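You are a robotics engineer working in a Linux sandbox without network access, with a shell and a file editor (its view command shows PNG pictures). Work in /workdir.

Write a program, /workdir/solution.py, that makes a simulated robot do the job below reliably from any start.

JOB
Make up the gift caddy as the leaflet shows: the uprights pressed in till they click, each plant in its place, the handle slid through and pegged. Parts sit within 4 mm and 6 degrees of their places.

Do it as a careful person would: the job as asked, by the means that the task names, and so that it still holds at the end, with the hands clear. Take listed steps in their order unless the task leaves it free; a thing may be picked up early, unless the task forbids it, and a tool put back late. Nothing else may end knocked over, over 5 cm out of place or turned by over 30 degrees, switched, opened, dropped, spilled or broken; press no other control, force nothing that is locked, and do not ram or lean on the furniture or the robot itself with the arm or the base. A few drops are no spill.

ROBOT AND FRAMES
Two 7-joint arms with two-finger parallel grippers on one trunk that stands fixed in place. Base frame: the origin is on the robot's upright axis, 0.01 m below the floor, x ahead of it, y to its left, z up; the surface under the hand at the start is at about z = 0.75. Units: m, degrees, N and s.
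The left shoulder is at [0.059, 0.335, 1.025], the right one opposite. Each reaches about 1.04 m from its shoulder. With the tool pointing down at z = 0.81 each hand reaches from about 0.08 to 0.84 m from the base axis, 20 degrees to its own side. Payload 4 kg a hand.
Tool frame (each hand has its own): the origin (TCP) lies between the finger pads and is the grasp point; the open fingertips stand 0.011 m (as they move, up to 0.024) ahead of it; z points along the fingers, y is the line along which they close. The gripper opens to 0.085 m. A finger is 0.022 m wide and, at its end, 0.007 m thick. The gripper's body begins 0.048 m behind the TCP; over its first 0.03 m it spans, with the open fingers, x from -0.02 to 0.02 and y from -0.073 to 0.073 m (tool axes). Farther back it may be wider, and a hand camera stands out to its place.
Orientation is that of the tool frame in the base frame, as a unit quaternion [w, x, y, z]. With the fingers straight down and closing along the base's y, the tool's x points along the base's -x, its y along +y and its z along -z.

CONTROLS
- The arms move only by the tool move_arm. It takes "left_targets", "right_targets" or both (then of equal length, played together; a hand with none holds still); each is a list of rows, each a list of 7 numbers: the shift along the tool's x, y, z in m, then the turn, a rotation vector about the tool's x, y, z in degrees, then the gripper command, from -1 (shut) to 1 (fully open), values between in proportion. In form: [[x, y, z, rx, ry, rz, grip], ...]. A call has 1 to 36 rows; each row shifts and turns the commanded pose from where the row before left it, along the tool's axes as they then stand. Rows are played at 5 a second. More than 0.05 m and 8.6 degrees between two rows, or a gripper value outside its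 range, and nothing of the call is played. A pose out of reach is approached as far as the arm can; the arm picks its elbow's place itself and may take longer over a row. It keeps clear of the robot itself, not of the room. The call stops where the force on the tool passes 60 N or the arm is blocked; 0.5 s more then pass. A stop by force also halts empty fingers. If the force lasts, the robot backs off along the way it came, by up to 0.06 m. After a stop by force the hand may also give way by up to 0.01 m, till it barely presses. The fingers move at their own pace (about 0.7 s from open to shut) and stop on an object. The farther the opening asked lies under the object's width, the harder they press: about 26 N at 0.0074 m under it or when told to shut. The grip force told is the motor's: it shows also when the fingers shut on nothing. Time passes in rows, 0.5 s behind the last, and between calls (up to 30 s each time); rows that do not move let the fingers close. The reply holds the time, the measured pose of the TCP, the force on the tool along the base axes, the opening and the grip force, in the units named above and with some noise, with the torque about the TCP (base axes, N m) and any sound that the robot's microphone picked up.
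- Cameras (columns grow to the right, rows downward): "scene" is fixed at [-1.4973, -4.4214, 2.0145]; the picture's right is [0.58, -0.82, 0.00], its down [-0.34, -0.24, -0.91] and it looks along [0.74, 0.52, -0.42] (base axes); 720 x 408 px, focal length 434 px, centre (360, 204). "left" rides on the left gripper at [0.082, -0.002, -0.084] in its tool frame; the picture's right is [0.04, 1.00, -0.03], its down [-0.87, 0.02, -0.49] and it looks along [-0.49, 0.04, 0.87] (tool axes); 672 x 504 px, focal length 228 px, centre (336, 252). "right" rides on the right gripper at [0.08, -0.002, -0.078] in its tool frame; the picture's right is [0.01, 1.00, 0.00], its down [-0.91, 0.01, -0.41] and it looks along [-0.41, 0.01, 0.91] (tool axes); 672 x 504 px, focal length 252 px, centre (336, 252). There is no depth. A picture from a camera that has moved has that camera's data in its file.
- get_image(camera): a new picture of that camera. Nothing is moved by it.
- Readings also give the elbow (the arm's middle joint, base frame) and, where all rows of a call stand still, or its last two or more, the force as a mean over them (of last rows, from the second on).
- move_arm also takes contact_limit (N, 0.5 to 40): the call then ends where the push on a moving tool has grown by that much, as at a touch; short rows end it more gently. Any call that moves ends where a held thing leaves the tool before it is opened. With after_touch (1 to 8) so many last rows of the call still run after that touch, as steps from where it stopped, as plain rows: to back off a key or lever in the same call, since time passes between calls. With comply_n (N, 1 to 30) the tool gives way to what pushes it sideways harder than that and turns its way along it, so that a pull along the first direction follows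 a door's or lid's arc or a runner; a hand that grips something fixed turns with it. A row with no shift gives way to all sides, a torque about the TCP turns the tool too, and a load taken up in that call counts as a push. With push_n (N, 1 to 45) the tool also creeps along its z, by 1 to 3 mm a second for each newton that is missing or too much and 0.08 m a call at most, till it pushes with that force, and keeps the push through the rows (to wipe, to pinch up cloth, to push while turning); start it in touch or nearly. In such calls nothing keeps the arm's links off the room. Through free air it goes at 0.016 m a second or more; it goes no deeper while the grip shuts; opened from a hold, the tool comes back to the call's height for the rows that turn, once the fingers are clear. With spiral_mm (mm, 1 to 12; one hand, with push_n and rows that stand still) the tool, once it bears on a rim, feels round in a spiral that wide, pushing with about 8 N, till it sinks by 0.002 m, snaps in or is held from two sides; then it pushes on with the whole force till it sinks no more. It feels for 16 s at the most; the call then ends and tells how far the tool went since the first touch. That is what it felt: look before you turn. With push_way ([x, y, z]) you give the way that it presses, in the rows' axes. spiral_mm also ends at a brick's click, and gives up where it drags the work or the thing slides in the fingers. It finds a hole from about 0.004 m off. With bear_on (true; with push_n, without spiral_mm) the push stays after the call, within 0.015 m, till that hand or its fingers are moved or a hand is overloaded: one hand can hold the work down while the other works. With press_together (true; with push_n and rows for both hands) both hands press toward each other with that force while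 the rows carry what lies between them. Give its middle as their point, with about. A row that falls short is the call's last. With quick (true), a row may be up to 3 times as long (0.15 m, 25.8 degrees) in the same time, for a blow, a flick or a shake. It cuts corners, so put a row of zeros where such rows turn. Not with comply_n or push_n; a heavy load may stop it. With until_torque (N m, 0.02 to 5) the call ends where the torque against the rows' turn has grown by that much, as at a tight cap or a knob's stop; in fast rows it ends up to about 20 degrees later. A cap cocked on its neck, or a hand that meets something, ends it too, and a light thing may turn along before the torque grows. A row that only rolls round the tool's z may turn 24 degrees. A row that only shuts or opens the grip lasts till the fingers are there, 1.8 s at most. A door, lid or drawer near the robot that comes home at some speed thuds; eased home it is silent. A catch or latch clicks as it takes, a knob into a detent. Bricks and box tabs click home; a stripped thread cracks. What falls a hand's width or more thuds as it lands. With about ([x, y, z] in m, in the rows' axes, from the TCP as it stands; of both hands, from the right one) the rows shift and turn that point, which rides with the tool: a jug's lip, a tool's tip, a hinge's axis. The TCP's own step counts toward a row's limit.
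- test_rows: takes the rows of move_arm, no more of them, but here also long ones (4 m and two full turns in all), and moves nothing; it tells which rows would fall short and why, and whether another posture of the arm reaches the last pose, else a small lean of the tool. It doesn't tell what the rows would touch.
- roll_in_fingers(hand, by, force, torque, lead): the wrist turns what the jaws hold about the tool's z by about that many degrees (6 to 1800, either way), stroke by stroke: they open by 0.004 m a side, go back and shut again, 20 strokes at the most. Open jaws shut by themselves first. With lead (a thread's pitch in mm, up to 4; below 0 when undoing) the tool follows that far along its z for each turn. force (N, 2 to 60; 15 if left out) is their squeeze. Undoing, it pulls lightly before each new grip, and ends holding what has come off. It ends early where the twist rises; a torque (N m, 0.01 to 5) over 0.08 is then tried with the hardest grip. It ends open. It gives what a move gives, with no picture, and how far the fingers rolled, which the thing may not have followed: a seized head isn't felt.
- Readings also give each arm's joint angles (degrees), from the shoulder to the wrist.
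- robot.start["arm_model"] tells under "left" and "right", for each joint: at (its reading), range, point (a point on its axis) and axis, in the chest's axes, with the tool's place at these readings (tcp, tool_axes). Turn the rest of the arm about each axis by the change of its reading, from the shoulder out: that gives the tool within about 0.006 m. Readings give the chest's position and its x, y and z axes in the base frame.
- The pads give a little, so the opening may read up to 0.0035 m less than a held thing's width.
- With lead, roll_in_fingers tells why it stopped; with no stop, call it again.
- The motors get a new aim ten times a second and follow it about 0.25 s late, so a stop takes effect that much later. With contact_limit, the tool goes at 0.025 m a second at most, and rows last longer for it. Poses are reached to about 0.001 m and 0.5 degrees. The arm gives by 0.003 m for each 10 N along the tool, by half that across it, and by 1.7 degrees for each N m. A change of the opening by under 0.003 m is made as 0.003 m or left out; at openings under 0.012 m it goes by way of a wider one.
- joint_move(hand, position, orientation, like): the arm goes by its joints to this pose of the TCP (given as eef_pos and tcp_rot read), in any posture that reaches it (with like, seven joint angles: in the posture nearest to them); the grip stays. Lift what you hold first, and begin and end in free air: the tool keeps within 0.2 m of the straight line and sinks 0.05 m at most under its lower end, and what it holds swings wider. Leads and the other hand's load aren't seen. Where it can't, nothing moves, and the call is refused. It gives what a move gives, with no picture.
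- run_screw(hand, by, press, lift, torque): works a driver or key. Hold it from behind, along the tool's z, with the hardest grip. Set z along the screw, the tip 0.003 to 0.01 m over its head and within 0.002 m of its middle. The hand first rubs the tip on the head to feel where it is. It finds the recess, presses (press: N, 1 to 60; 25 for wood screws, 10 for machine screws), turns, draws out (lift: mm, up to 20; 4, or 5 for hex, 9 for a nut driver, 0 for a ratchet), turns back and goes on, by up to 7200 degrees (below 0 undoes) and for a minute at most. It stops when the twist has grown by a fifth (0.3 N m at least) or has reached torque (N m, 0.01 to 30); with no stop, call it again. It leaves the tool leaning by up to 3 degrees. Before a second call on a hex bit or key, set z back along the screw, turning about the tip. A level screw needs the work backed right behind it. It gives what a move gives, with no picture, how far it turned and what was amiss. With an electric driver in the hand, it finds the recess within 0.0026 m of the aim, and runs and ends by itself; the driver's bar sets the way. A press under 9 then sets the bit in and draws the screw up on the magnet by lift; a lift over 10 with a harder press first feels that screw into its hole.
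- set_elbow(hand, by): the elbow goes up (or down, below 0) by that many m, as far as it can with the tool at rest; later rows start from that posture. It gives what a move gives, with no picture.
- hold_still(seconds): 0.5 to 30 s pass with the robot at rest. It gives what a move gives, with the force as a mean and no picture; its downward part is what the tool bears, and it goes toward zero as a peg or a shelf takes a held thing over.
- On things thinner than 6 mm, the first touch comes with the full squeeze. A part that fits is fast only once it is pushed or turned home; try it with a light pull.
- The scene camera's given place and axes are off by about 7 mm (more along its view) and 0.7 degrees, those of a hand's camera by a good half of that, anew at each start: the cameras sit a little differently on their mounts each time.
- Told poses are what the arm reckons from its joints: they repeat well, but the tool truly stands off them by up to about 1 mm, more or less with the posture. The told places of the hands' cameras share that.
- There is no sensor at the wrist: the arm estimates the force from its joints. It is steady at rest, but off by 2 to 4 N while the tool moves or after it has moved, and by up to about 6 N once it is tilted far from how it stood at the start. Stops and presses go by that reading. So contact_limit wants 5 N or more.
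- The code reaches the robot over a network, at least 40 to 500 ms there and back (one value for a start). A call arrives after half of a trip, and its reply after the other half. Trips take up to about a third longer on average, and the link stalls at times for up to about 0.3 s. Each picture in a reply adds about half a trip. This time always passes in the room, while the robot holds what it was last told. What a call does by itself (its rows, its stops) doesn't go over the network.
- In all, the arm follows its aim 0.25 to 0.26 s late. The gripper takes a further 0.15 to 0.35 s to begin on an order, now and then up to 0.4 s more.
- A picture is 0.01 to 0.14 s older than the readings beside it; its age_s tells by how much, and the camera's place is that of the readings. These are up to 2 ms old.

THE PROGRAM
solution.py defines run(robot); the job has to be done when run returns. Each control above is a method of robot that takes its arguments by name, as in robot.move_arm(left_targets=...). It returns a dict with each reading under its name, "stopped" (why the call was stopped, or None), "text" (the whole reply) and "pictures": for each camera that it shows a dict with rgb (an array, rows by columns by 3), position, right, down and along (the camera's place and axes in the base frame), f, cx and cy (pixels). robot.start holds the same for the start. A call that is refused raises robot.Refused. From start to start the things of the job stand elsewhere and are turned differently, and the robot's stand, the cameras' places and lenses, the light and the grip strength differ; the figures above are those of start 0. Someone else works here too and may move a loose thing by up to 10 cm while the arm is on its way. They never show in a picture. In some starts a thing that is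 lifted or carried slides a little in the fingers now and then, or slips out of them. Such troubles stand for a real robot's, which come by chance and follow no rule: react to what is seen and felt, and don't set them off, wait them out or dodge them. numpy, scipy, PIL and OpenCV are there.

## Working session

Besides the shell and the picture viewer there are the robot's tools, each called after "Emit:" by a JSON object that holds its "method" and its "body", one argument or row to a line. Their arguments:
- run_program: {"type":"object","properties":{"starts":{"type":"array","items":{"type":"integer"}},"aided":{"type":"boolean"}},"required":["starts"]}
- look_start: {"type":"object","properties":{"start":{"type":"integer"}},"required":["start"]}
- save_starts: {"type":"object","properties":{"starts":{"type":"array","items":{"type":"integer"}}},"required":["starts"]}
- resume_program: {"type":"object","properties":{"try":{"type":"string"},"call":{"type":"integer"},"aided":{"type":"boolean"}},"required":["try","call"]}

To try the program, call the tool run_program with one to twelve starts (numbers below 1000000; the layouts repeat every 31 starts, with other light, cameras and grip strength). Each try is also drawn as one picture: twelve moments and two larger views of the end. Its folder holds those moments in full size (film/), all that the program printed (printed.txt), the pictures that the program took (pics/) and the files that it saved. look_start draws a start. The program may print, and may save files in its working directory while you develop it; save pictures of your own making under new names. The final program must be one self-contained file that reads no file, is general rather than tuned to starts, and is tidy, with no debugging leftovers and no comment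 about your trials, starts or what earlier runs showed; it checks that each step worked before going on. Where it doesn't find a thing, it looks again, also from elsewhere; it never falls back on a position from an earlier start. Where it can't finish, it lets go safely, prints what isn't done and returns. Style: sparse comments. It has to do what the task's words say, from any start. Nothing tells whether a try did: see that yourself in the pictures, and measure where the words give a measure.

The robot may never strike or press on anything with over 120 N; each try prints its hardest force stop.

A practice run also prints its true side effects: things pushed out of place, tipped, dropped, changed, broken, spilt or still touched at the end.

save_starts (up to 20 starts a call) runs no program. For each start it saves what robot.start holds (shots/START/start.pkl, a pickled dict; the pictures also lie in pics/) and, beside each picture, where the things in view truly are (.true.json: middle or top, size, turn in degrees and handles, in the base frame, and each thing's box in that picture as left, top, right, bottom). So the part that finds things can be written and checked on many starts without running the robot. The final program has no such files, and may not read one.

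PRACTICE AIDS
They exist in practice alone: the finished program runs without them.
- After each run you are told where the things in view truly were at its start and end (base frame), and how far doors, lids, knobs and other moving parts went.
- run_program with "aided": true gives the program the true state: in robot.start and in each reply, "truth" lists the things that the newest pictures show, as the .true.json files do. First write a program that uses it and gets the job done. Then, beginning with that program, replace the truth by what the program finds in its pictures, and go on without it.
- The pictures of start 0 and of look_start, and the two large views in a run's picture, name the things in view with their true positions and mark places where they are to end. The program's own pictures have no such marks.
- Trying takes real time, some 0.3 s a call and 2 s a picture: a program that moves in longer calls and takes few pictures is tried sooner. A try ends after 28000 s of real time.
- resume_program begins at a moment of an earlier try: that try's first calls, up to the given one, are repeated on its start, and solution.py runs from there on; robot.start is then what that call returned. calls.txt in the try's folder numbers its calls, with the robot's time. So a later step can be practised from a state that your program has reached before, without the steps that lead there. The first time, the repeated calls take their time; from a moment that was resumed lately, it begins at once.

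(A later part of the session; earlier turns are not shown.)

```bash
cd /workdir/dev; ls; wc -l p*.py debug.py
```

```text
ba.py
bak
build.sh
debug.py
draw.py
e1.py
e10.py
e11.py
e12.py
e13.py
e2.py
e3.py
e4.py
e5.py
e6.py
e7.py
e8.py
e9.py
ed.py
fake.py
fall.py
load.py
m2.py
meas.py
mont.py
moved.py
p1_geom.py
p2_vision.py
p2b_parts.py
p3_arm.py
p4_scene.py
p5_plan.py
p6_job.py
par.sh
pegstat.py
show.py
slipstat.py
t1.py
t_a.py
t_all.py
t_b.py
t_bench.py
t_cal.py
t_cl.py
t_clut.py
t_col.py
t_find.py
t_find2.py
t_fing.py
t_fing2.py
t_fing3.py
t_hops.py
t_lie.py
t_lie2.py
t_low.py
t_low0.py
t_low1.py
t_low2.py
t_low3.py
t_m.py
t_m2.py
t_m3.py
t_m4.py
t_m5.py
t_m6.py
t_m7.py
t_mask.py
t_peg.py
t_plan.py
t_plant.py
t_pot.py
t_px.py
t_px2.py
t_q.py
t_route.py
t_scene.py
t_seq.py
t_sift.py
t_slice.py
t_stray.py
t_why.py
tab.py
tab.txt
tl.py
two.sh
x_base.py
x_hops.py
x_peek.py
x_slide.py
   278 p1_geom.py
   121 p2_vision.py
   402 p2b_parts.py
   219 p3_arm.py
   323 p4_scene.py
   323 p5_plan.py
   511 p6_job.py
    13 pegstat.py
    73 debug.py
  2263 total
```

```bash
cd /workdir/dev; cat p6_job.py
```

```text
# ---------------------------------------------------------------- the job

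SURVEY = {"right": [(0.46, -0.26, 1.08, -20, 24), (0.50, -0.10, 1.08, -5, 14), (0.58, -0.12, 1.09, -80, 5), (0.65, -0.25, 1.10, 180, -6),
                    (0.62, -0.52, 1.10, 170, 0), (0.58, -0.60, 1.09, 80, 8), (0.46, -0.56, 1.08, 20, 10)],
          "left": [(0.47, 0.36, 1.08, -40, 12), (0.60, 0.42, 1.09, 275, 5), (0.65, 0.18, 1.10, 180, -6), (0.56, 0.06, 1.08, 80, 2),
                   (0.52, -0.02, 1.08, 5, 10), (0.45, 0.12, 1.08, 15, 26)]}
TIME_LIMIT, STALLS = 7000, 8


def must(why, what):
    if why:
        raise Trouble(f"{what}: {why}")


class Job:
    def __init__(self, robot):
        self.rig, self.scene, self.rng = Rig(robot), Scene(), np.random.default_rng(0)
        self.arms = list(self.rig.arms.values())
        self.surveys = self.stalls = 0
        for arm in self.arms:
            arm.view_of(robot.start["pictures"][arm.name])

    @property
    def held(self):
        return [arm.held for arm in self.arms if arm.held]

    @property
    def in_time(self):
        return self.rig.reply["time_s"] < TIME_LIMIT

    def other(self, arm):
        return self.rig.arms[OTHER[arm.name]]

    def around(self, arm):
        return self.scene.obstacles(arm.held) + STAND + self.other(arm).solid()

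    # ---- moving about

    def travel(self, arm, goal, joints=None, bench=None):
        """Takes the hand through free air."""
        q, worth = arm.chain.styles(goal[None, None])
        near = np.abs(q[0, :, 0] - (arm.joints if joints is None else joints)).max(1) / (400 if joints is None else 5)
        joints = q[0, (np.maximum(worth[0], -2) - near).argmax(), 0]
        arm.haven, arm.bound, why = None, goal, "no free way"
        for _ in range(3):
            balls = arm.balls(0 if bench else 0.03)
            for hop in route(arm.chain, arm.joints, joints, balls, self.around(arm), bool(arm.held), self.rng, bench) or ():
                why = arm.swing_to(goal if np.array_equal(hop, joints) else arm.chain.forward(hop)[0], hop)
                if why:
                    break
            if not why:
                arm.haven = goal
                return
            note("travel", why)
            if not any(harmless in why for harmless in ("no free way", "refused", "left the tool")):
                raise Trouble(f"the {arm.name} hand didn't get through: {why}")
        raise NoWay(f"no way for the {arm.name} hand")

    def park(self, arm):
        """Takes a hand out of the way; with a load it stays over the bench."""
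        spot = (0.5, 0.45 * SIDE[arm.name] - 0.08, self.scene.table + 0.38) if arm.held else (0.28, 0.72 * SIDE[arm.name], 1.1)
        if dist(arm.pose[:3, 3], spot) > 0.02:
            poses = np.array([frame(spot, R @ (arm.pose[:3, :3] if arm.held else tool_down(0))) for R in spins(12)])
            q, worth = arm.chain.styles(poses[:, None])
            k, style = np.unravel_index((worth - np.abs(q[:, :, 0] - arm.joints).max(2) / 150).argmax(), worth.shape)
            self.travel(arm, poses[k], q[k, style, 0])

    # ---- looking

    def survey(self):
        """Looks over the whole bench, each time from slightly different places."""
        views = []
        for arm in self.arms[::-1]:
            if not arm.held:
                self.park(self.other(arm))
                for stop in SURVEY[arm.name]:
                    x, y, z, yaw, pitch = stop + self.rng.uniform(-1, 1, 5) * (0.03, 0.03, 0, 10, 3) * bool(self.surveys)
                    with suppress(NoWay):
                        views.append(self.look_from(arm, frame((x, y, z), tool_down(yaw, pitch))))
        self.surveys += 1
        self.scene.read(views, self.held)

    def look_from(self, arm, goal, joints=None):
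        self.travel(arm, goal, joints)
        arm.opening = OPEN
        arm.rest(3 if arm.width < OPEN - 0.003 else 1)
        return arm.snap()

    def look(self, arm):
        """A new picture, checked for things that have gone from their places."""
        arm.rest(loaded=True)
        view, scene = arm.snap(), self.scene
        for thing in [scene.caddy, *scene.loose]:
            if thing not in self.held and dist(view.eye, thing.middle) < 0.5:
                bare, seen = share([view], thing, "bench", scene.cover(thing))
                note(bare > 0.15 and seen > 0.3, "bare", thing.shape.name, bare, seen)
                if bare > 0.4 and seen > 0.5:
                    raise Trouble(f"the {thing.shape.name} is gone from its place")
        return view

    def watch(self, arm, probes, wish, keep_off):
        """A picture of the probes by a free hand."""
        worker = self.other(arm)
        cover = worker.solid() + solid_of(self.scene.things, worker.held)
        for liking in (wish, lambda d: wish(d) / 2):
            for goal, joints in itertools.islice(vantages(arm, probes, liking, self.around(arm) + keep_off, cover), 4):
                with suppress(NoWay):
                    return self.look_from(arm, goal, joints)
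        raise NoWay("no view of the work")

    def refit(self, views, thing):
        """Corrects a thing's pose; returns whether it was in sight."""
        scene = self.scene
        seen, cover = copy(thing), scene.cover(thing)
        if thing.shape in PLANTS and np.prod(share(views, thing, "bench", cover, POT_RINGS)) > 0.16 + 0.05 * self.stalls:
            raise Trouble(f"the {thing.shape.name} isn't where it was")
        if thing.shape in PLANTS or thing is scene.bar_seat.part or not in_sight(views, thing, cover):
            return False
        tilt = 0.3 if thing.shape is UPRIGHT or thing.pose[2, 2] < 0.9999 else 0.03
        quality = fit(views, seen, (3, 3, 0.5, tilt, tilt, 1), (8, 4, 2), cover)
        note("refit", seen, quality, thing.pose)
        if quality < 0.4:
            raise Trouble(f"the {thing.shape.name} isn't where it was")
        scene.move(thing, seen.pose)
        return True

    def feel_out(self, arm, views, slips):
        """Finds how the held thing sits in the fingers, trying these slips (mm across, mm down, degrees)."""
        thing, tool = arm.held, arm.pose
        cover = self.scene.cover(thing)
        play = (4, 2, 4, 3, 4, 0.1) if thing.shape in PLANTS else (4, 0.7, 4, 0.4, 4, 0.4)
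        best = (0, thing.pose)
        for x, down, lean in slips:
            trial = Thing(thing.shape, shifted(tool @ nudge((x, 0, 0, 0, lean, 0)) @ arm.hold, -down / 1000 * Z), thing.scale)
            quality = fit(views, trial, play, (10, 6, 3, 2) if len(slips) > 1 else (4, 2), cover, tool)
            best = max(best, (quality - 0.03 * bool(x or down or lean), trial.pose), key=lambda pair: pair[0])
            if quality > 0.85:
                break
        note("in hand", Thing(thing.shape, best[1], thing.scale), best[0], thing.pose)
        if best[0] > 0.4:
            thing.pose = best[1]
            arm.take(thing)
        return best[0]

    # ---- handling

    def fetch(self, errand):
        arm, thing, grip = errand.arm, errand.thing, errand.grip
        thing.pose = thing.pose @ errand.pick_turn
        width, near = grip.width * thing.scale, 0.075 if thing.shape in (UPRIGHT, *PLANTS) else 0.04

        def tool(up):
            return raised(thing.pose @ grip.pose(thing.scale), up)

        self.park(self.other(arm))
        self.travel(arm, tool(errand.pick_lift), errand.pick_joints)
        arm.opening = OPEN
        self.refit([self.look(arm)], thing)
        arm.opening = pick_opening(grip, thing.scale)
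        must(arm.line(tool(near), 0.025), "on the way down")
        self.refit([self.look(arm)], thing)
        must(arm.line(tool(near - 0.005)), "on the way down")
        arm.feel(tool(0), 0.02)
        must(dist(arm.pose[:3, 3], tool(0)[:3, 3]) > 0.004 and "something is in the way", f"reaching round the {thing.shape.name}")
        if thing.shape in PLANTS:
            arm.grip(width)
            arm.snug()
            for _ in range(2):
                arm.shift(-0.003 * Z, 0.002, loaded=True)
                arm.shift(0.003 * Z, loaded=True)
                arm.snug()
        else:
            arm.grip(0.0)
            thing.pose = shifted(thing.pose, -carry(inv(arm.pose), thing.point(*grip.spot))[1] * arm.pose[:3, 1])
        note("grip", arm.width * 1000, width * 1000, arm.squeeze)
        if arm.squeeze < 8 or not (0.6 * width if thing.shape in PLANTS else width - 0.004) < arm.width < width + 0.005:
            raise Trouble(f"the fingers didn't close on the {thing.shape.name}")
        arm.grasp = grip
        arm.take(thing)
        if thing in self.scene.loose:
            self.lift(errand)

    def lift(self, errand):
        arm, start = errand.arm, errand.arm.aim
        why = arm.shift(0.03 * Z, 0.008)
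        if errand.plain and (why or arm.slid > 0.003):
            arm.line(start, 0.008, contact_limit=6)
            arm.let_go(pick_opening(errand.grip, errand.thing.scale))
            raise Trouble(f"the {errand.thing.shape.name} didn't hold")
        if errand.thing.shape in PLANTS:
            arm.snug()
        if not errand.low:
            must(arm.line(shifted(start, errand.pick_lift * Z), 0.03), "lifting")

    def bring(self, errand):
        """Takes the held thing over its place; a plant stays close to the bench, as it would roll away after a long fall."""
        arm = errand.arm
        if errand.low:
            try:
                with suppress(NoWay):
                    return self.travel(arm, errand.tool(errand.mouth + 0.033), errand.joints, self.scene)
            finally:
                arm.haven = shifted(arm.pose, max(errand.lift - errand.height, 0.02) * Z)
            must(arm.line(arm.haven, 0.03), "lifting")
        self.travel(arm, errand.tool(errand.lift), errand.joints)

    def release(self, errand):
        arm = errand.arm
        arm.let_go(put_opening(errand.grip, errand.thing.scale))
        start = arm.pose
        arm.haven = raised(start, max(errand.lift, 0.08))
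        if errand.seat:
            if not errand.seat.part:
                self.scene.loose.remove(errand.thing)
            errand.seat.part = errand.thing
            errand.seat.done = errand.thing.shape in (PEG, *PLANTS) or self.rig.clicked
            if not errand.sliding:
                errand.thing.pose = errand.home
        must(arm.line(raised(start, 0.02), 0.01) or arm.line(raised(start, errand.lift), 0.025), "drawing back")
        arm.haven = None

    def sink(self, errand, gap):
        """Feels the held thing down from `gap` over its seat; returns whether it went in."""
        arm, thing = errand.arm, errand.thing
        must(arm.close_in(errand.tool(errand.mouth + gap), arm.hold[:3, 3], -Z), "coming over the seat")
        arm.feel(shifted(arm.aim, ((errand.short or -0.004) - errand.height) * Z), 0.004)
        note("down", errand.height * 1000)
        as_gripped = (arm.pose @ inv(arm.grasp.pose(thing.scale)) - errand.home)[2, 3]  # a plant may have slid down since
        left = as_gripped - 0.4 * errand.mouth if thing.shape in PLANTS else errand.height - 0.55 * errand.mouth * (thing.shape is UPRIGHT)
        if self.rig.clicked or errand.height < errand.short + 0.004 or left < 0.01:
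            return True
        arm.shift(((errand.lift if thing.shape in PLANTS else errand.mouth + 0.015) - min(errand.height, errand.mouth)) * Z, 0.01)
        return False

    def views_of_load(self, errand):
        """Pictures of the held thing by both hands; a plant hides its pot from above, so that takes two from the side."""
        arm, thing, viewer = errand.arm, errand.thing, self.other(errand.arm)
        ring, across = np.c_[circle(1, count=4), np.zeros(4)], arm.pose[:3, 1]
        probes = np.r_[carry(thing.pose, ring * min(0.02, thing.shape.size[0] / 2) + 0.01 * Z),
                       carry(errand.place, ring * 0.008 + (errand.mouth + 0.005) * Z)[:4 * (thing.shape not in PLANTS)]]
        sweep = union((hand_solid(0.06) + HAND_FITTINGS).at(errand.tool(up)) for up in (0, errand.lift / 2))
        views = [self.look(arm), self.watch(viewer, probes, lambda d: 3 * np.abs(d @ across) - 3 - 2 * np.abs(d[:, 2] - 0.4), sweep)]
        first = unit(views[1].eye - probes.mean(0))
        if thing.shape in PLANTS:
            with suppress(NoWay):
                views.append(self.watch(viewer, probes, lambda d: -4 * (d @ first) ** 2 - 2 * np.abs(d[:, 2] - 0.2), sweep))
        return views

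    def aim_at_seat(self, errand, views, slips):
        """Measures the held thing against its seat."""
        scene, thing = self.scene, errand.thing
        marks = [scene.caddy] * self.refit(views, scene.caddy)
        if errand.seat and thing.shape is PEG:
            self.verify(scene.bar_seat, views)
            marks = [scene.bar_seat.part.near(errand.place[:3, 3], 0.05)]
        for view, mark in itertools.product(views, marks):
            register(view, mark, scene.cover(scene.caddy if mark is scene.caddy else scene.bar_seat.part))
        doubtful = thing.shape in PLANTS and errand.seat and not errand.plain
        if self.feel_out(errand.arm, views, slips) < (0.58 if doubtful else 0.4):
            raise Trouble(f"the {thing.shape.name} can't be made out in the fingers")
        note("miss", (errand.home - thing.pose)[:2, 3] * 1000, errand.height * 1000)

    def lower(self, errand):
        """Brings the held thing over its place and down; the other hand watches where that takes more care."""
        arm, thing, viewer = errand.arm, errand.thing, self.other(errand.arm)
        self.park(viewer)
        self.bring(errand)
        if not errand.seat and self.stalls > 3:
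            return arm.feel(errand.tool(-0.02), 0.005)
        if errand.plain and thing.shape is not PEG:
            own = self.look(arm)
            if (self.refit([own], self.scene.caddy) or not errand.seat) and arm.slid < 0.002:
                if (errand.low or self.feel_out(arm, [own], STILL) > 0.8) and self.sink(errand, 0.018 if errand.low else 0.008):
                    return
        if errand.low:
            must(arm.shift((errand.lift - errand.height) * Z, 0.02), "lifting")
        planned = arm.hold
        self.aim_at_seat(errand, self.views_of_load(errand), SLID if errand.plain else SWUNG)
        moved = inv(planned) @ arm.hold
        if dist(rotvec(moved[:3, :3])) > 8:
            raise Trouble(f"the {thing.shape.name} has turned in the fingers")
        must(arm.line(errand.tool(errand.height), 0.02, 4), "over the seat")
        for _ in range(3):
            if errand.seat and thing.shape not in PLANTS:
                must(arm.line(errand.tool(errand.mouth + 0.012), 0.02, 4), "coming over the seat")
                self.aim_at_seat(errand, [self.look(arm), viewer.snap()], STILL)
            if self.sink(errand, 0.004):
                return
            self.aim_at_seat(errand, self.views_of_load(errand), SLID)
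        raise Trouble(f"the {thing.shape.name} doesn't go in")

    def press(self, seat):
        """Presses on a part's top with the shut fingertips, harder and harder till it is home."""
        part, scene = seat.part, self.scene
        top = part.point(0, 0, part.shape.size[2])
        arm, goal, joints = press_stance(self.arms, top, scene.obstacles(part) + STAND)
        must(not arm and "out of reach", f"pressing the {part.shape.name}")
        self.park(self.other(arm))
        self.travel(arm, shifted(goal, 0.06 * Z), joints)
        arm.opening = OPEN
        self.verify(seat, [self.look(arm)])
        arm.grip(0.0)
        self.rig.heard.clear()
        must(arm.line(shifted(goal, part.point(0, 0, part.shape.size[2] + 0.008) - top), 0.02), "coming over the part")
        arm.shift(-0.03 * Z, 0.004, contact_limit=6, loaded=True)
        for force in (15, 25, 35, 45, 45) if part.shape is UPRIGHT else (8,):
            if not self.rig.clicked:
                why = arm.rest(6, push_n=force, push_way=[float(v) for v in -arm.pose[2, :3]], loaded=True)
                note("push", force, why, arm.force, self.rig.heard, (carry(arm.pose, press_tip(arm.pose)) - top) * 1000)
        arm.aim = arm.pose
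        seat.done = True
        scene.settle_in(seat)
        must(arm.line(arm.haven, 0.015), "drawing back")
        self.inspect(arm, seat)
        must(not seat.done and "it still stands proud", f"the {part.shape.name}")

    def inspect(self, arm, seat):
        """Checks a part that the hand has just left; the handle and its pegs take a look from the side."""
        bar_seat, arm.opening = self.scene.bar_seat, OPEN
        if seat.shape not in (BAR, PEG):
            return self.verify(seat, [self.look(arm)])
        side = np.sign(carry(inv(bar_seat.part.pose), arm.pose[:3, 3])[0])
        probes = np.array([bar_seat.part.point(side * x, 0, z) for x, z in ((0.16, 0), (0.15, 0.013), (BAR_HOLE, 0.03))])
        out = side * bar_seat.part.pose[:3, 0]
        view = self.watch(arm, probes, lambda d: -4 * np.abs(d @ out - 0.1) - 4 * np.abs(d[:, 2] - 0.55), NOTHING)
        for each in dict.fromkeys((bar_seat, seat)):
            self.verify(each, [view])

    def verify(self, seat, views):
        self.refit(views, self.scene.caddy)
        if not self.scene.check(views, seat):
            raise Trouble(f"the {seat.shape.name} isn't in its seat")

    def thread(self, errand):
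        """Slides the held handle through the windows that lie ahead of it, and home."""
        arm, bar, scene = errand.arm, errand.thing, self.scene
        if bar in scene.loose:
            self.park(self.other(arm))
            self.travel(arm, errand.home @ frame(-BAR_RUN * bar.scale * X) @ inv(arm.hold), errand.joints)
        posts = sorted((t for t in scene.fitted if t.shape is UPRIGHT), key=lambda t: t.middle @ errand.home[:3, 0])
        for post, behind in zip(posts, (None, posts[0])):
            if (post.middle - bar.point(BAR_END, 0, 0)) @ errand.home[:3, 0] > 0:
                self.enter(errand, post, behind)
        axis = bar.pose[:3, 0]
        must(arm.shift(axis * ((errand.home - bar.pose)[:3, 3] @ axis - errand.short), 0.005, loaded=True), "sliding the handle home")

    def enter(self, errand, post, behind):
        """Gets the handle's tip into an upright's window."""
        arm, bar, scene, viewer = errand.arm, errand.thing, self.scene, self.other(errand.arm)
        axis, tip = errand.home[:3, 0], np.array([BAR_END * bar.scale, 0, 0])

        def window():
            return post.point(0, 0, WINDOW_Z)

        def gap():
            return (window() - carry(bar.pose, tip)) @ axis

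        def measure(views, slips):
            self.refit(views, scene.caddy)
            head, cover = post.near(window(), 0.08), scene.cover(post)
            must(fit(views, head, (2, 2, 2, 0.1, 0.1, 0.3), (7, 4, 2), cover, frame(window())) < 0.3 and "not found", "the window")
            note("post", head, 1, post.pose)
            post.pose = head.pose
            for view in views:
                register(view, head, cover)
            before = bar.pose
            must(self.feel_out(arm, views, slips) < 0.4 and "it can't be made out in the fingers", "the handle")
            bar.pose = shifted(bar.pose, axis * ((before - bar.pose)[:3, 3] @ axis))
            if slips is SLID:
                fit_bar(views, bar, scene.cover(bar), window())
            arm.take(bar)

        self.park(viewer) if behind else None
        must(arm.shift(bar.pose[:3, 0] * (gap() - 0.02), 0.012, loaded=True), "sliding the handle")
        probes = carry(frame(window(), errand.home[:3, :3]), [(x, y, z) for x in (-0.012, -0.03) for y, z in ((0, 0.011), (0.009, 0), (-0.009, 0))])
        sweep = union((hand_solid(0.03) + HAND_FITTINGS).at(shifted(arm.pose, t * axis)) for t in (0.04, 0.08))
        for _ in range(3):
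            views = [self.watch(viewer, probes, lambda d: -3 * d[:, 2] - 2 * np.abs(d @ axis + 0.4), sweep)]
            first = unit(np.cross(axis, views[0].eye - window()))
            views.append(self.watch(viewer, probes, lambda d: 4 * np.abs(d @ first) - 3.6 - 2 * np.abs(d @ axis + 0.3), sweep))
            measure(views + [arm.snap()] if abs(unit(views[1].eye - window()) @ first) < 0.4 else views, SLID)
            if behind:
                pivot = behind.point(0, 0, WINDOW_Z)
                pivot = bar.pose[:3, 3] + bar.pose[:3, 0] * ((pivot - bar.pose[:3, 3]) @ bar.pose[:3, 0])
                goal = frame(pivot, swing(bar.pose[:3, 0], window() - pivot)) @ frame(-pivot) @ bar.pose
            else:
                goal = frame(window() - axis * (gap() + tip[0]), errand.home[:3, :3])
            note("tip", (carry(goal, tip) - carry(bar.pose, tip)) * 1000, rotvec(goal[:3, :3] @ bar.pose[:3, :3].T))
            if behind:
                why = arm.line(goal @ inv(bar.pose) @ arm.aim, 0.02, 4, loaded=True)
            else:
                why = arm.close_in(shifted(goal, (gap() - 0.009) * axis) @ inv(arm.hold), carry(arm.hold, tip), axis)
            must(why, "aiming the handle")
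            arm.feel(shifted(arm.aim, bar.pose[:3, 0] * (gap() + 0.002)), 0.003)
            measure([viewer.snap()], STILL)
            note("in", gap() * 1000)
            if gap() < 0.002:
                return
            must(arm.shift(bar.pose[:3, 0] * (gap() - 0.02), 0.005, loaded=True), "drawing the handle back")
        raise Trouble("the handle doesn't go into the window")

    # ---- the order of work

    def choose(self):
        """The best way to fill the hardest of the seats whose turn it is."""
        scene, due = self.scene, self.scene.due
        astray = self.held or [t for t in scene.loose if scene.caddy.solid.distance(t.middle * (1, 1, 0) + scene.table * Z) < 0.005]
        for thing in scene.loose if not scene.fitted and not astray else ():
            errand = hemmed_in(scene, thing, self.arms) and relay(scene, thing, [], self.arms, self.rng)
            if errand and errand.arm:
                return errand
        best = None
        for seat in best_order(scene, self.arms):
            errands = [Errand(scene, thing, seat).plan(self.arms) for thing in astray[:1] or scene.loose
                       if thing.shape is seat.shape and not seat.part and (self.stalls < 3 or not self.held)]
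            best = max((errand for errand in errands + [best] if errand and errand.arm), key=lambda errand: errand.worth, default=None)
            if best and (best.plain or best.worth > 3.5 or self.held):
                return best
        for thing in astray[:1] or self.rng.permutation([t for t in scene.loose if t.shape in [seat.shape for seat in due]]):
            if not best or thing is best.thing:
                errand = relay(scene, thing, [seat for seat in due if seat.shape is thing.shape], self.arms, self.rng)
                if errand and errand.arm and (not best or errand.spot[2, 2] > 0.99):
                    return errand
        must(not best and "out of reach", f"the {due[0].shape.name}")
        return best

    def advance(self):
        scene = self.scene
        seat = next((seat for seat in scene.due if seat.part), None)
        if seat and seat.shape is not BAR and not self.held:
            return self.press(seat)
        errand = Stroke(scene, seat.part, seat).plan(self.arms) if seat and not self.held else self.choose()
        must(not errand.arm and "out of reach", f"the {errand.thing.shape.name}")
        note("PLAN", errand, errand.seat)
        if not self.held:
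            self.fetch(errand)
        self.rig.heard.clear()
        (self.thread if errand.sliding else self.lower)(errand)
        self.release(errand)
        if not errand.seat:
            self.stalls = min(self.stalls, 1)
            return self.survey()
        self.inspect(errand.arm, errand.seat)
        self.stalls = 0

    def back_off(self):
        """Takes the hands out of the work after a setback."""
        for arm in self.arms:
            arm.aim = arm.pose
            if arm.haven is not None and dist(arm.pose[:3, 3], arm.haven[:3, 3]) > 0.01:
                if arm.held is self.scene.bar_seat.part or not arm.held:
                    arm.let_go(min(arm.width + 0.016, OPEN))
                    arm.haven = raised(arm.pose, np.clip(self.scene.table + 0.26 - arm.pose[2, 3], 0.05, 0.15))
                arm.line(arm.haven, 0.02)
            arm.haven = None

    def finished(self):
        if self.rig.popped and not self.held:  # an upright may have come out of its catch
            self.rig.popped = False
            for seat in self.scene.seats:
                seat.done &= seat.shape is not UPRIGHT
        return not self.scene.due

    def work(self):
        """Takes step after step; looks the bench over anew after each setback, and at the end."""
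        while self.in_time:
            try:
                self.back_off()
                if self.stalls != 1 or not self.held:
                    self.survey()
                if self.finished():
                    return
                while not self.finished() and self.in_time:
                    self.advance()
            except Exception as trouble:
                print(f"Setback: {trouble}")
                note(not isinstance(trouble, Trouble), trouble)
                self.stalls += 1
                for arm in self.arms:
                    arm.mishaps.append(arm.bound)
                if self.stalls == STALLS:
                    return

    def run(self):
        for arm in self.arms:
            arm.shift((1.1 - arm.pose[2, 3]) * Z)
        self.work()
        for arm in self.arms:
            with suppress(Exception):
                self.back_off()
                if arm.held:
                    errand = relay(self.scene, arm.held, [], self.arms, self.rng)
                    self.travel(arm, errand.tool(errand.lift), errand.joints)
                    arm.shift(-(errand.lift + 0.02) * Z, 0.005, contact_limit=6)
                    self.release(errand)
        for arm in self.arms:
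            with suppress(Exception):
                self.park(arm)
        undone = [f"{seat.shape.name} (step {seat.step})" for seat in self.scene.seats if not seat.done]
        print("Not in place: " + ", ".join(undone) if undone else "The gift caddy is made up.")


STILL = [(0, 0, 0)]
SLID = list(itertools.product((0, -8, 8), (0, 8, 16), (0, -5, 5))) + [(0, 24, 0), (0, 32, 0)]
SWUNG = SLID + list(itertools.product((0,), (0, 10), leans(10, 18, 26, 34, 42, 50, 60)))


def run(robot):
    Job(robot).run()
```

```bash
cd /workdir/dev; cat p5_plan.py
```

```text
# ---------------------------------------------------------------- planning

STAND = box((-0.25, -0.45, 0), (0.18, 0.45, 0.76)) + rod((-0.13, 0, 0.7), (-0.13, 0, 1.6), 0.06)
BEST_STANCE = 3.5
BAR_RUN = BAR_END + SLOT_X + 0.03


def spread(poses, points):
    return np.einsum("nij,kj->nki", poses[:, :3, :3], points) + poses[:, None, :3, 3]


def room(poses, balls, obstacles):
    """The clearance of balls that ride with the tool, for each pose."""
    return (obstacles.distance(spread(poses, balls[0])) - balls[1]).min(1)


def elbow_room(arm, joints, obstacles):
    links, radii = arm.chain.balls(*arm.chain.forward(joints)[1:])
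    return (obstacles.distance(links) - radii).min(-1)


def stances(arm, ways, opening, obstacles, count=100):
    """The best ways (rows of poses, the first in free air): their indices, the joints at their starts and their worth."""
    q, worth = arm.chain.styles(ways)
    able = np.flatnonzero(worth.max(1) > -np.inf)
    worth -= arm.shyness(ways[:, 0])[:, None]
    gap = np.min([room(poses, hand_balls(round(opening * 1000)), obstacles) for poses in ways[able, 1:].swapaxes(0, 1)], 0)
    worth[able] += np.where(gap > 0.001, 2 * np.minimum(gap / 0.007, 1) + 0.5 * np.minimum(gap / 0.02, 1), -np.inf)[:, None]
    way, style = np.unravel_index(np.argsort(-worth, axis=None)[:count], worth.shape)
    keep = (worth[way, style] > -np.inf) & (elbow_room(arm, q[way, style], obstacles).min(1) > 0.005)
    return way[keep], q[way, style][keep, 0], worth[way, style][keep]


def raised(poses, by):
    """Poses drawn out of the work: upward, or backward where one finger is lower than the other."""
    return shifted(poses, by * np.where(np.abs(poses[..., 2:3, 1]) < 0.2, Z, -poses[..., :3, 2]))


def pick_opening(grip, scale):
    return min(grip.width * scale + (0.016 if grip.width > 0.04 else 0.024), OPEN)


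def put_opening(grip, scale):
    return grip.width * scale + 0.009


class Errand:
    """A thing's way to a seat, or to a spot on the bench. `pick_turn` and `turn` choose among its like sides,
    `mouth` is the seat's depth and `short` how far from home the hand has to leave it."""

    def __init__(self, scene, thing, seat=None, spot=None):
        self.scene, self.thing, self.seat, self.spot = scene, thing, seat, spot
        shape = thing.shape
        self.sliding = bool(seat) and shape is BAR
        self.pick_lift = 0.11 if shape is UPRIGHT else 0.15
        self.lift = {UPRIGHT: 0.1, BAR: 0.04, PEG: 0.06}.get(shape, 0.15) if seat else 0.15
        self.mouth = {UPRIGHT: CADDY_TOP - SLOT_FLOOR, PEG: PIN}.get(shape, CADDY_TOP - POT_FLOOR) * thing.scale * bool(seat)
        self.plain = thing.pose[2, 2] > 0.99
        self.low = self.plain and shape in PLANTS and thing.pose[2, 3] < scene.table + 0.003
        self.worth = -np.inf
        self.arm = self.grip = self.pick_turn = self.pick_joints = self.turn = self.joints = self.short = None

    @property
    def place(self):
        return self.scene.place(self.seat) if self.seat else self.spot

    @property
    def home(self):
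        return self.place @ self.turn

    @property
    def height(self):
        return self.thing.pose[2, 3] - self.home[2, 3]

    def tool(self, up):
        return shifted(self.home, up * Z) @ inv(self.arm.hold)

    def picks(self, arm, grip, obstacles):
        thing = self.thing
        poses = thing.pose @ thing.shape.turns @ grip.pose(thing.scale)
        ways = np.stack([raised(poses, self.pick_lift), raised(poses, 0.05), poses], 1)
        way, joints, worth = stances(arm, ways, pick_opening(grip, thing.scale), obstacles)
        return way, joints, worth - 3 * np.abs(poses[way, 2, 1])

    def puts(self, arm, tool, opening, obstacles):
        """Stances for setting the thing down with the tool at that pose in its frame, each with how far short it stops."""
        shape, s = self.thing.shape, self.thing.scale
        homes = self.place @ shape.turns
        out = -homes[:, :3, 0] if self.sliding else Z
        out_of_view = self.sliding * 10 * max(np.linalg.norm(spread(homes, [SLOT_X * X]) - arm.shoulder * (1, -1, 1), axis=2).max() - 0.85, 0)
        found = []
        for k, short in enumerate({UPRIGHT: (0,), BAR: (0, 0.038 * s), PEG: (0, 0.017 * s)}.get(shape, (0, 0.016)) if self.seat else (0,)):
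            ends = shifted(homes @ tool, short * out)
            run = [shifted(homes @ tool, t * BAR_RUN * s * out) for t in (1, 0.7, 0.4)] if self.sliding else [shifted(ends, self.lift * Z)]
            way, joints, worth = stances(arm, np.stack(run + [raised(ends, self.lift / 2), ends], 1), opening, obstacles)
            found.append((way, joints, worth - k * (4 if shape is PEG else 0.8) - out_of_view, np.full(len(way), short)))
        return [np.concatenate(column) for column in zip(*found)]

    def pair(self, arm, grip, tool, picks, obstacles):
        """Keeps the best match of these pick stances with a put stance, if it beats the plan so far."""
        way, joints, worth = picks
        put_way, put_joints, put_worth, short = self.puts(arm, tool, put_opening(grip, self.thing.scale), obstacles)
        apart = np.abs(joints[:, None] - put_joints)
        total = worth[:, None] + put_worth - apart.max(2) / 400 - apart.sum(2) / 1200 - grip.cost
        total[(joints[:, None, [1, 5]] * put_joints[:, [1, 5]] < 0).any(2)] -= 3
        if total.max(initial=-np.inf) > self.worth:
            i, j = np.unravel_index(total.argmax(), total.shape)
            turns = self.thing.shape.turns
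            self.worth, self.arm, self.grip, self.pick_turn, self.pick_joints = total[i, j], arm, grip, turns[way[i]], joints[i]
            self.turn, self.joints, self.short = turns[put_way[j]], put_joints[j], short[j]

    def plan(self, arms):
        thing = self.thing
        obstacles = self.scene.obstacles(thing) + STAND
        for arm in arms:
            if arm.held is thing:
                self.plain = self.low = False
                self.pair(arm, arm.grasp, inv(arm.hold), ([0], arm.joints[None], np.full(1, 3.0)), obstacles)
                return self
        for grip, arm in itertools.product(thing.shape.grips, arms):
            if 2 * BEST_STANCE - grip.cost > self.worth:
                picks = self.picks(arm, grip, obstacles)
                if len(picks[0]):
                    self.pair(arm, grip, grip.pose(thing.scale), picks, obstacles)
        return self


class Stroke(Errand):
    """A further push of the handle once it is in the uprights."""
    GRIPS = bar_grips(-0.141, -0.085, -0.03, 0.03, 0.085, 0.141)

    def plan(self, arms):
        bar, gap = self.thing, self.place[:3, 3] - self.thing.pose[:3, 3]
        forward = frame(R=turn(Z, 180 * (gap @ self.place[:3, 0] < 0)))
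        bar.pose = bar.like(self.place @ forward)
        obstacles = self.scene.obstacles(bar) + STAND
        options = list(itertools.product(self.GRIPS, BAR.turns[::2], (1, 0.6, 0.3)))
        starts = np.array([bar.pose @ side @ grip.pose(bar.scale) for grip, side, _ in options])
        run = [shifted(starts, t * np.outer([part for *_, part in options], gap)) for t in np.linspace(0, 1, 8)]
        ways = np.stack([raised(starts, self.pick_lift), raised(starts, 0.05), *run, raised(run[-1], self.lift)], 1)
        for arm in arms:
            for way, joints, worth in zip(*stances(arm, ways, 0.04, obstacles, 2000)):
                grip, side, part = options[way]
                if worth - grip.cost + 5 * part > self.worth:
                    self.worth, self.arm, self.grip, self.pick_joints = worth - grip.cost + 5 * part, arm, grip, joints
                    self.pick_turn, self.turn, self.short = side, forward @ side, (1 - part) * dist(gap)
        return self


def best_order(scene, arms):
    """The seats whose turn it is, in the order that leaves the hands the most room."""
    @lru_cache(None)
    def leeway(seat, filled):
        s, best = scene.scale, -np.inf
        obstacles = scene.obstacles() + STAND + scene.filling(filled)
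        errand = Errand(scene, Thing(seat.shape, frame(), s), seat)
        for grip, arm in itertools.product(seat.shape.grips, arms):
            if BEST_STANCE - grip.cost > best:
                best = (errand.puts(arm, grip.pose(s), put_opening(grip, s), obstacles)[2] - grip.cost).max(initial=best)
        return round(best, 1)

    orders = itertools.permutations(sorted(scene.due, key=lambda seat: -scene.place(seat)[0, 3]))
    return max(orders, key=lambda seats: sorted(leeway(seat, frozenset(seats[:k])) for k, seat in enumerate(seats)))


def hemmed_in(scene, thing, arms):
    """Whether a loose thing would be hard to take once the caddy is full."""
    errand, obstacles = Errand(scene, thing), scene.obstacles(*scene.loose) + STAND + scene.filling(scene.seats)
    return not any((errand.picks(arm, grip, obstacles)[2] > 1).any() for grip, arm in itertools.product(thing.shape.grips, arms))


def relay(scene, thing, seats, arms, rng):
    """An errand to a bare spot, where possible one from which the thing can be taken to one of the seats."""
    shape, fallback = thing.shape, None
    obstacles = solid_of(scene.things, thing) + scene.clutter + scene.leaflet.solid
    spots = scene.bare[np.argsort(np.linalg.norm(scene.bare - (*scene.caddy.pose[:2, 3] * (0.8, 0.5), scene.table), axis=1)
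                                  + rng.uniform(0, 0.2, len(scene.bare)))]
    tries = 0
    for spot in spots:
        rest = shape.rests[tries // 20]
        moved = Thing(shape, frame(spot, turn(Z, rng.uniform(0, 360))) @ frame(rest[:3, 3] * thing.scale, rest[:3, :3]), thing.scale)
        points, radii = moved.solid.balls()
        if (obstacles.distance(points) - radii).min() > 0.025 and scene.caddy.solid.distance(points).min() > 0.05:
            first = Errand(scene, thing, spot=moved.pose).plan(arms)
            if not first.plain or thing.pose[2, 3] > scene.table + 0.015:
                fallback = max(first, fallback or first, key=lambda e: e.worth)
            if first.arm and all(Errand(scene, moved, seat).plan(arms).arm for seat in seats[:1]):
                return first
            tries += 1
            if tries == 30:
                break
    return fallback


def press_stance(arms, top, obstacles):
    """The arm, pose and joints with which shut fingertips come down on a point."""
    axes = np.array([tool_down(yaw, pitch) for yaw in range(0, 360, 15) for pitch in leans(0, 12, 24, 36)])
    poses = np.array([frame(top - R @ press_tip(R), R) for R in axes])
    best = (-np.inf, None, None, None)
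    for arm in arms:
        for way, joints, worth in zip(*stances(arm, np.stack([shifted(poses, 0.06 * Z), poses], 1), 0.0, obstacles, 2000)):
            worth -= angle(axes[way, :, 2], -Z) / 30 + np.abs(joints - arm.joints).max() / 100
            best = max(best, (worth, arm, poses[way], joints), key=lambda option: option[0])
    return best[1:]


def press_tip(R):
    return np.array([np.clip(-R[2, 0] * 0.1, -0.011, 0.011), 0, fingertip(0)])


def vantages(arm, probes, wish, obstacles, cover):
    """Yields poses and joints, best first, from which the arm's camera sees the probes; `wish` rates directions."""
    sights = np.array([turn(Z, yaw) @ turn(Y, -rise)[:, 0] for rise in range(5, 86, 16)
                       for yaw in np.arange(0, 360, 20 / np.cos(np.radians(rise)))])
    target, least = probes.mean(0), 2.2 * np.linalg.norm(probes - probes.mean(0), axis=1).max()
    poses, bonus = [], []
    for sight, liking in zip(sights, wish(sights)):
        for reach in (0.14, 0.18, 0.23, 0.3, 0.4):
            eye = target + reach * sight
            if liking > -3 and reach > least and cover.hides(eye, probes).mean() < 0.3:
                axes = swing(Z, -sight) @ np.array(spins(10))
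                poses += [frame(eye - R @ arm.mount[:3, 3], R) for R in axes]
                bonus += [liking - reach / 0.1 - 3 * cover.hides(eye, probes).mean()] * len(axes)
    poses = np.reshape(poses, (-1, 4, 4))
    ways = np.stack([shifted(poses, t * (Z - 0.5 * poses[:, :3, 2])) for t in (0, 0.07, 0.15)], 1)
    q, worth = arm.chain.styles(ways)
    _, elbow, wrist = arm.chain.forward(q[:, :, 0])
    crowding = np.maximum(0.28 - arm.chain.side * elbow[..., 1], 0) + np.maximum(0.2 - wrist[..., 0] - arm.chain.side * wrist[..., 1], 0)
    worth += (bonus - arm.shyness(poses))[:, None] - np.abs(q[:, :, 0] - arm.joints).max(2) / 200 - crowding / 0.08
    given = []
    for k in np.argsort(-worth.max(1))[:(worth.max(1) > -np.inf).sum()]:
        joints = q[k, worth[k].argmax()]
        if all(np.abs(joints[0] - other).max() > 25 for other in given):
            if min(room(ways[k], hand_balls(85, 0.025), obstacles).min(), elbow_room(arm, joints, obstacles).min()) > 0.025:
                given.append(joints[0])
                yield poses[k], joints[0]


def route(chain, start, goal, balls, obstacles, loaded, rng, bench=None):
    """Postures between which the arm can swing in straight joint moves; the goal is the last.
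    With `bench` (a Scene) the load is carried upright and as low over it as there is room for."""
    def survey(q):
        T, elbow, wrist = chain.forward(q)
        links, radii = chain.balls(elbow, wrist)
        points = spread(T, balls[0])
        gaps = obstacles.distance(np.concatenate([points, links], 1)) - np.r_[balls[1], radii]
        return T, gaps.min(1), (points[..., 2] - balls[1]).min(1)

    both = np.array([start, goal])
    ends, end_gap, end_low = survey(both)
    lean = angle(ends[:, :3, 2], -Z).max() + (25 if loaded else 120)

    def fine(q):
        T, gap, low = survey(q)
        away = np.linalg.norm(T[:, None, :3, 3] - ends[:, :3, 3], axis=-1) + np.abs(q[:, None] - both).max(-1) / 1000
        need = np.minimum((np.minimum(end_gap, 0.009 if bench else 1) - 0.003 + 0.1 * away).min(1), 0.012 if bench else 0.025)
        return (gap > need) & (low > min(end_low.min() - 0.015, 0.96)) & (angle(T[:, :3, 2], -Z) < lean)

    def toll(a, b):
        """The cost of going between postures; 0 where joint_move wouldn't take the straight way."""
        T = chain.forward(a[..., None, :] + np.linspace(0, 1, 9)[:, None] * (b - a)[..., None, :])[0]
        p = T[..., :3, 3] - T[..., :1, :3, 3]
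        line = unit(p[..., -1:, :])
        along = np.clip((p * line).sum(-1), 0, np.linalg.norm(p[..., -1:, :], axis=-1))
        bulge = np.linalg.norm(p - along[..., None] * line, axis=-1).max(-1)
        risk = (np.maximum(T[..., 2, 3] - ends[:, 2, 3].min(), 0) / 0.025 + angle(T[..., 2, :3], ends[1, 2, :3]) / 6).mean(-1)
        cost = (np.linalg.norm(a - b, axis=-1) + 30) * (1 + risk * bool(bench))
        return cost * (bulge < 0.1) * (p[..., 2].min(-1) > np.minimum(p[..., -1, 2], 0) - 0.035)

    def passable(a, b):
        return fine(np.linspace(a, b, int(np.abs(a - b).max() / (1.5 if bench else 4)) + 4)).all()

    def like(q, poses):
        options = chain.inverse(poses[:, None], chain.STYLES)
        return options[np.arange(len(poses)), np.abs(options - q[..., None, :]).max(2).argmin(1)]

    def overhead(scatter):
        by = rng.uniform(0, 0.3, (2, 180, 1)) * (Z - ends[:, None, :3, 2] * rng.uniform(0, 1, (2, 180, 1)) + rng.normal(0, 0.15, (2, 180, 3)))
        near, far = (np.r_[[q] * 20, like(q, shifted(T, back))] for q, T, back in zip(both, ends, by))
        t = np.clip(rng.uniform(-0.25, 1.25, (200, 1)) + rng.normal(0, scatter / 120, (200, 7)), 0, 1)
        return rng.permutation(near + t * (far - near) + rng.normal(size=(200, 7)) * scatter * rng.uniform(0, 1, (200, 1)))

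    def aside(scatter):
        levels = bench.table + np.array([0.03, 0.07, 0.16, 0.22])
        t, by = np.clip(rng.uniform(-0.25, 1.5, (200, 1)), 0, 1), rng.normal(0, 0.06 + scatter / 400, (200, 3))
        by[:, 2] = rng.choice(levels[:2 + scatter // 15], 200)
        t[:8, 0], by[:8] = (0, 1) * 4, np.outer(np.repeat(levels, 2) + scatter / 2000, Z)
        q = start + t * (goal - start)
        T = chain.forward(q)[0]
        T[:, :3, :3], T[:, 2, 3] = turn(np.cross(T[:, :3, :3] @ ends[1, 2, :3], Z), 58) @ T[:, :3, :3], ends[1, 2, 3] - end_low[1]
        return like(q, shifted(T, by))[bench.over_bench(T[:, :3, 3] + by) | (by[:, 0] == 0)]

    if not bench and toll(start, goal) and passable(start, goal):
        return [goal]
    nodes, free, blocked = both, set(), set()
    for scatter in (4, 7, 10, 14, 20, 30) if bench else (4, 10, 20, 30):
        fresh = aside(scatter) if bench else overhead(scatter)
        fresh = fresh[chain.ease(fresh) > -0.1]
        nodes = np.r_[nodes, fresh[fine(fresh)][:90 if bench else 45]]
        spots = chain.forward(nodes)[0][:, :3, 3]
        cost = 1.0 * (np.linalg.norm(spots[:, None] - spots, axis=-1) < (0.17 if bench else 9))
        cost[cost > 0] = toll(*nodes[np.argwhere(cost).T])
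        for hop in blocked:
            cost[hop] = cost[hop[::-1]] = 0
        for _ in range(400 if bench else 150):
            length, before = dijkstra(cost, indices=0, return_predecessors=True)
            if np.isinf(length[1]):
                break
            path = [1]
            while path[0]:
                path.insert(0, before[path[0]])
            for hop in list(zip(path, path[1:]))[::-1]:
                if hop not in free and not passable(*nodes[list(hop)]):
                    blocked.add(hop)
                    cost[hop] = cost[hop[::-1]] = 0
                    cost[list(hop)] *= 1.03
                    break
                free.add(hop)
            else:
                return list(nodes[path[1:]])
    return None
```

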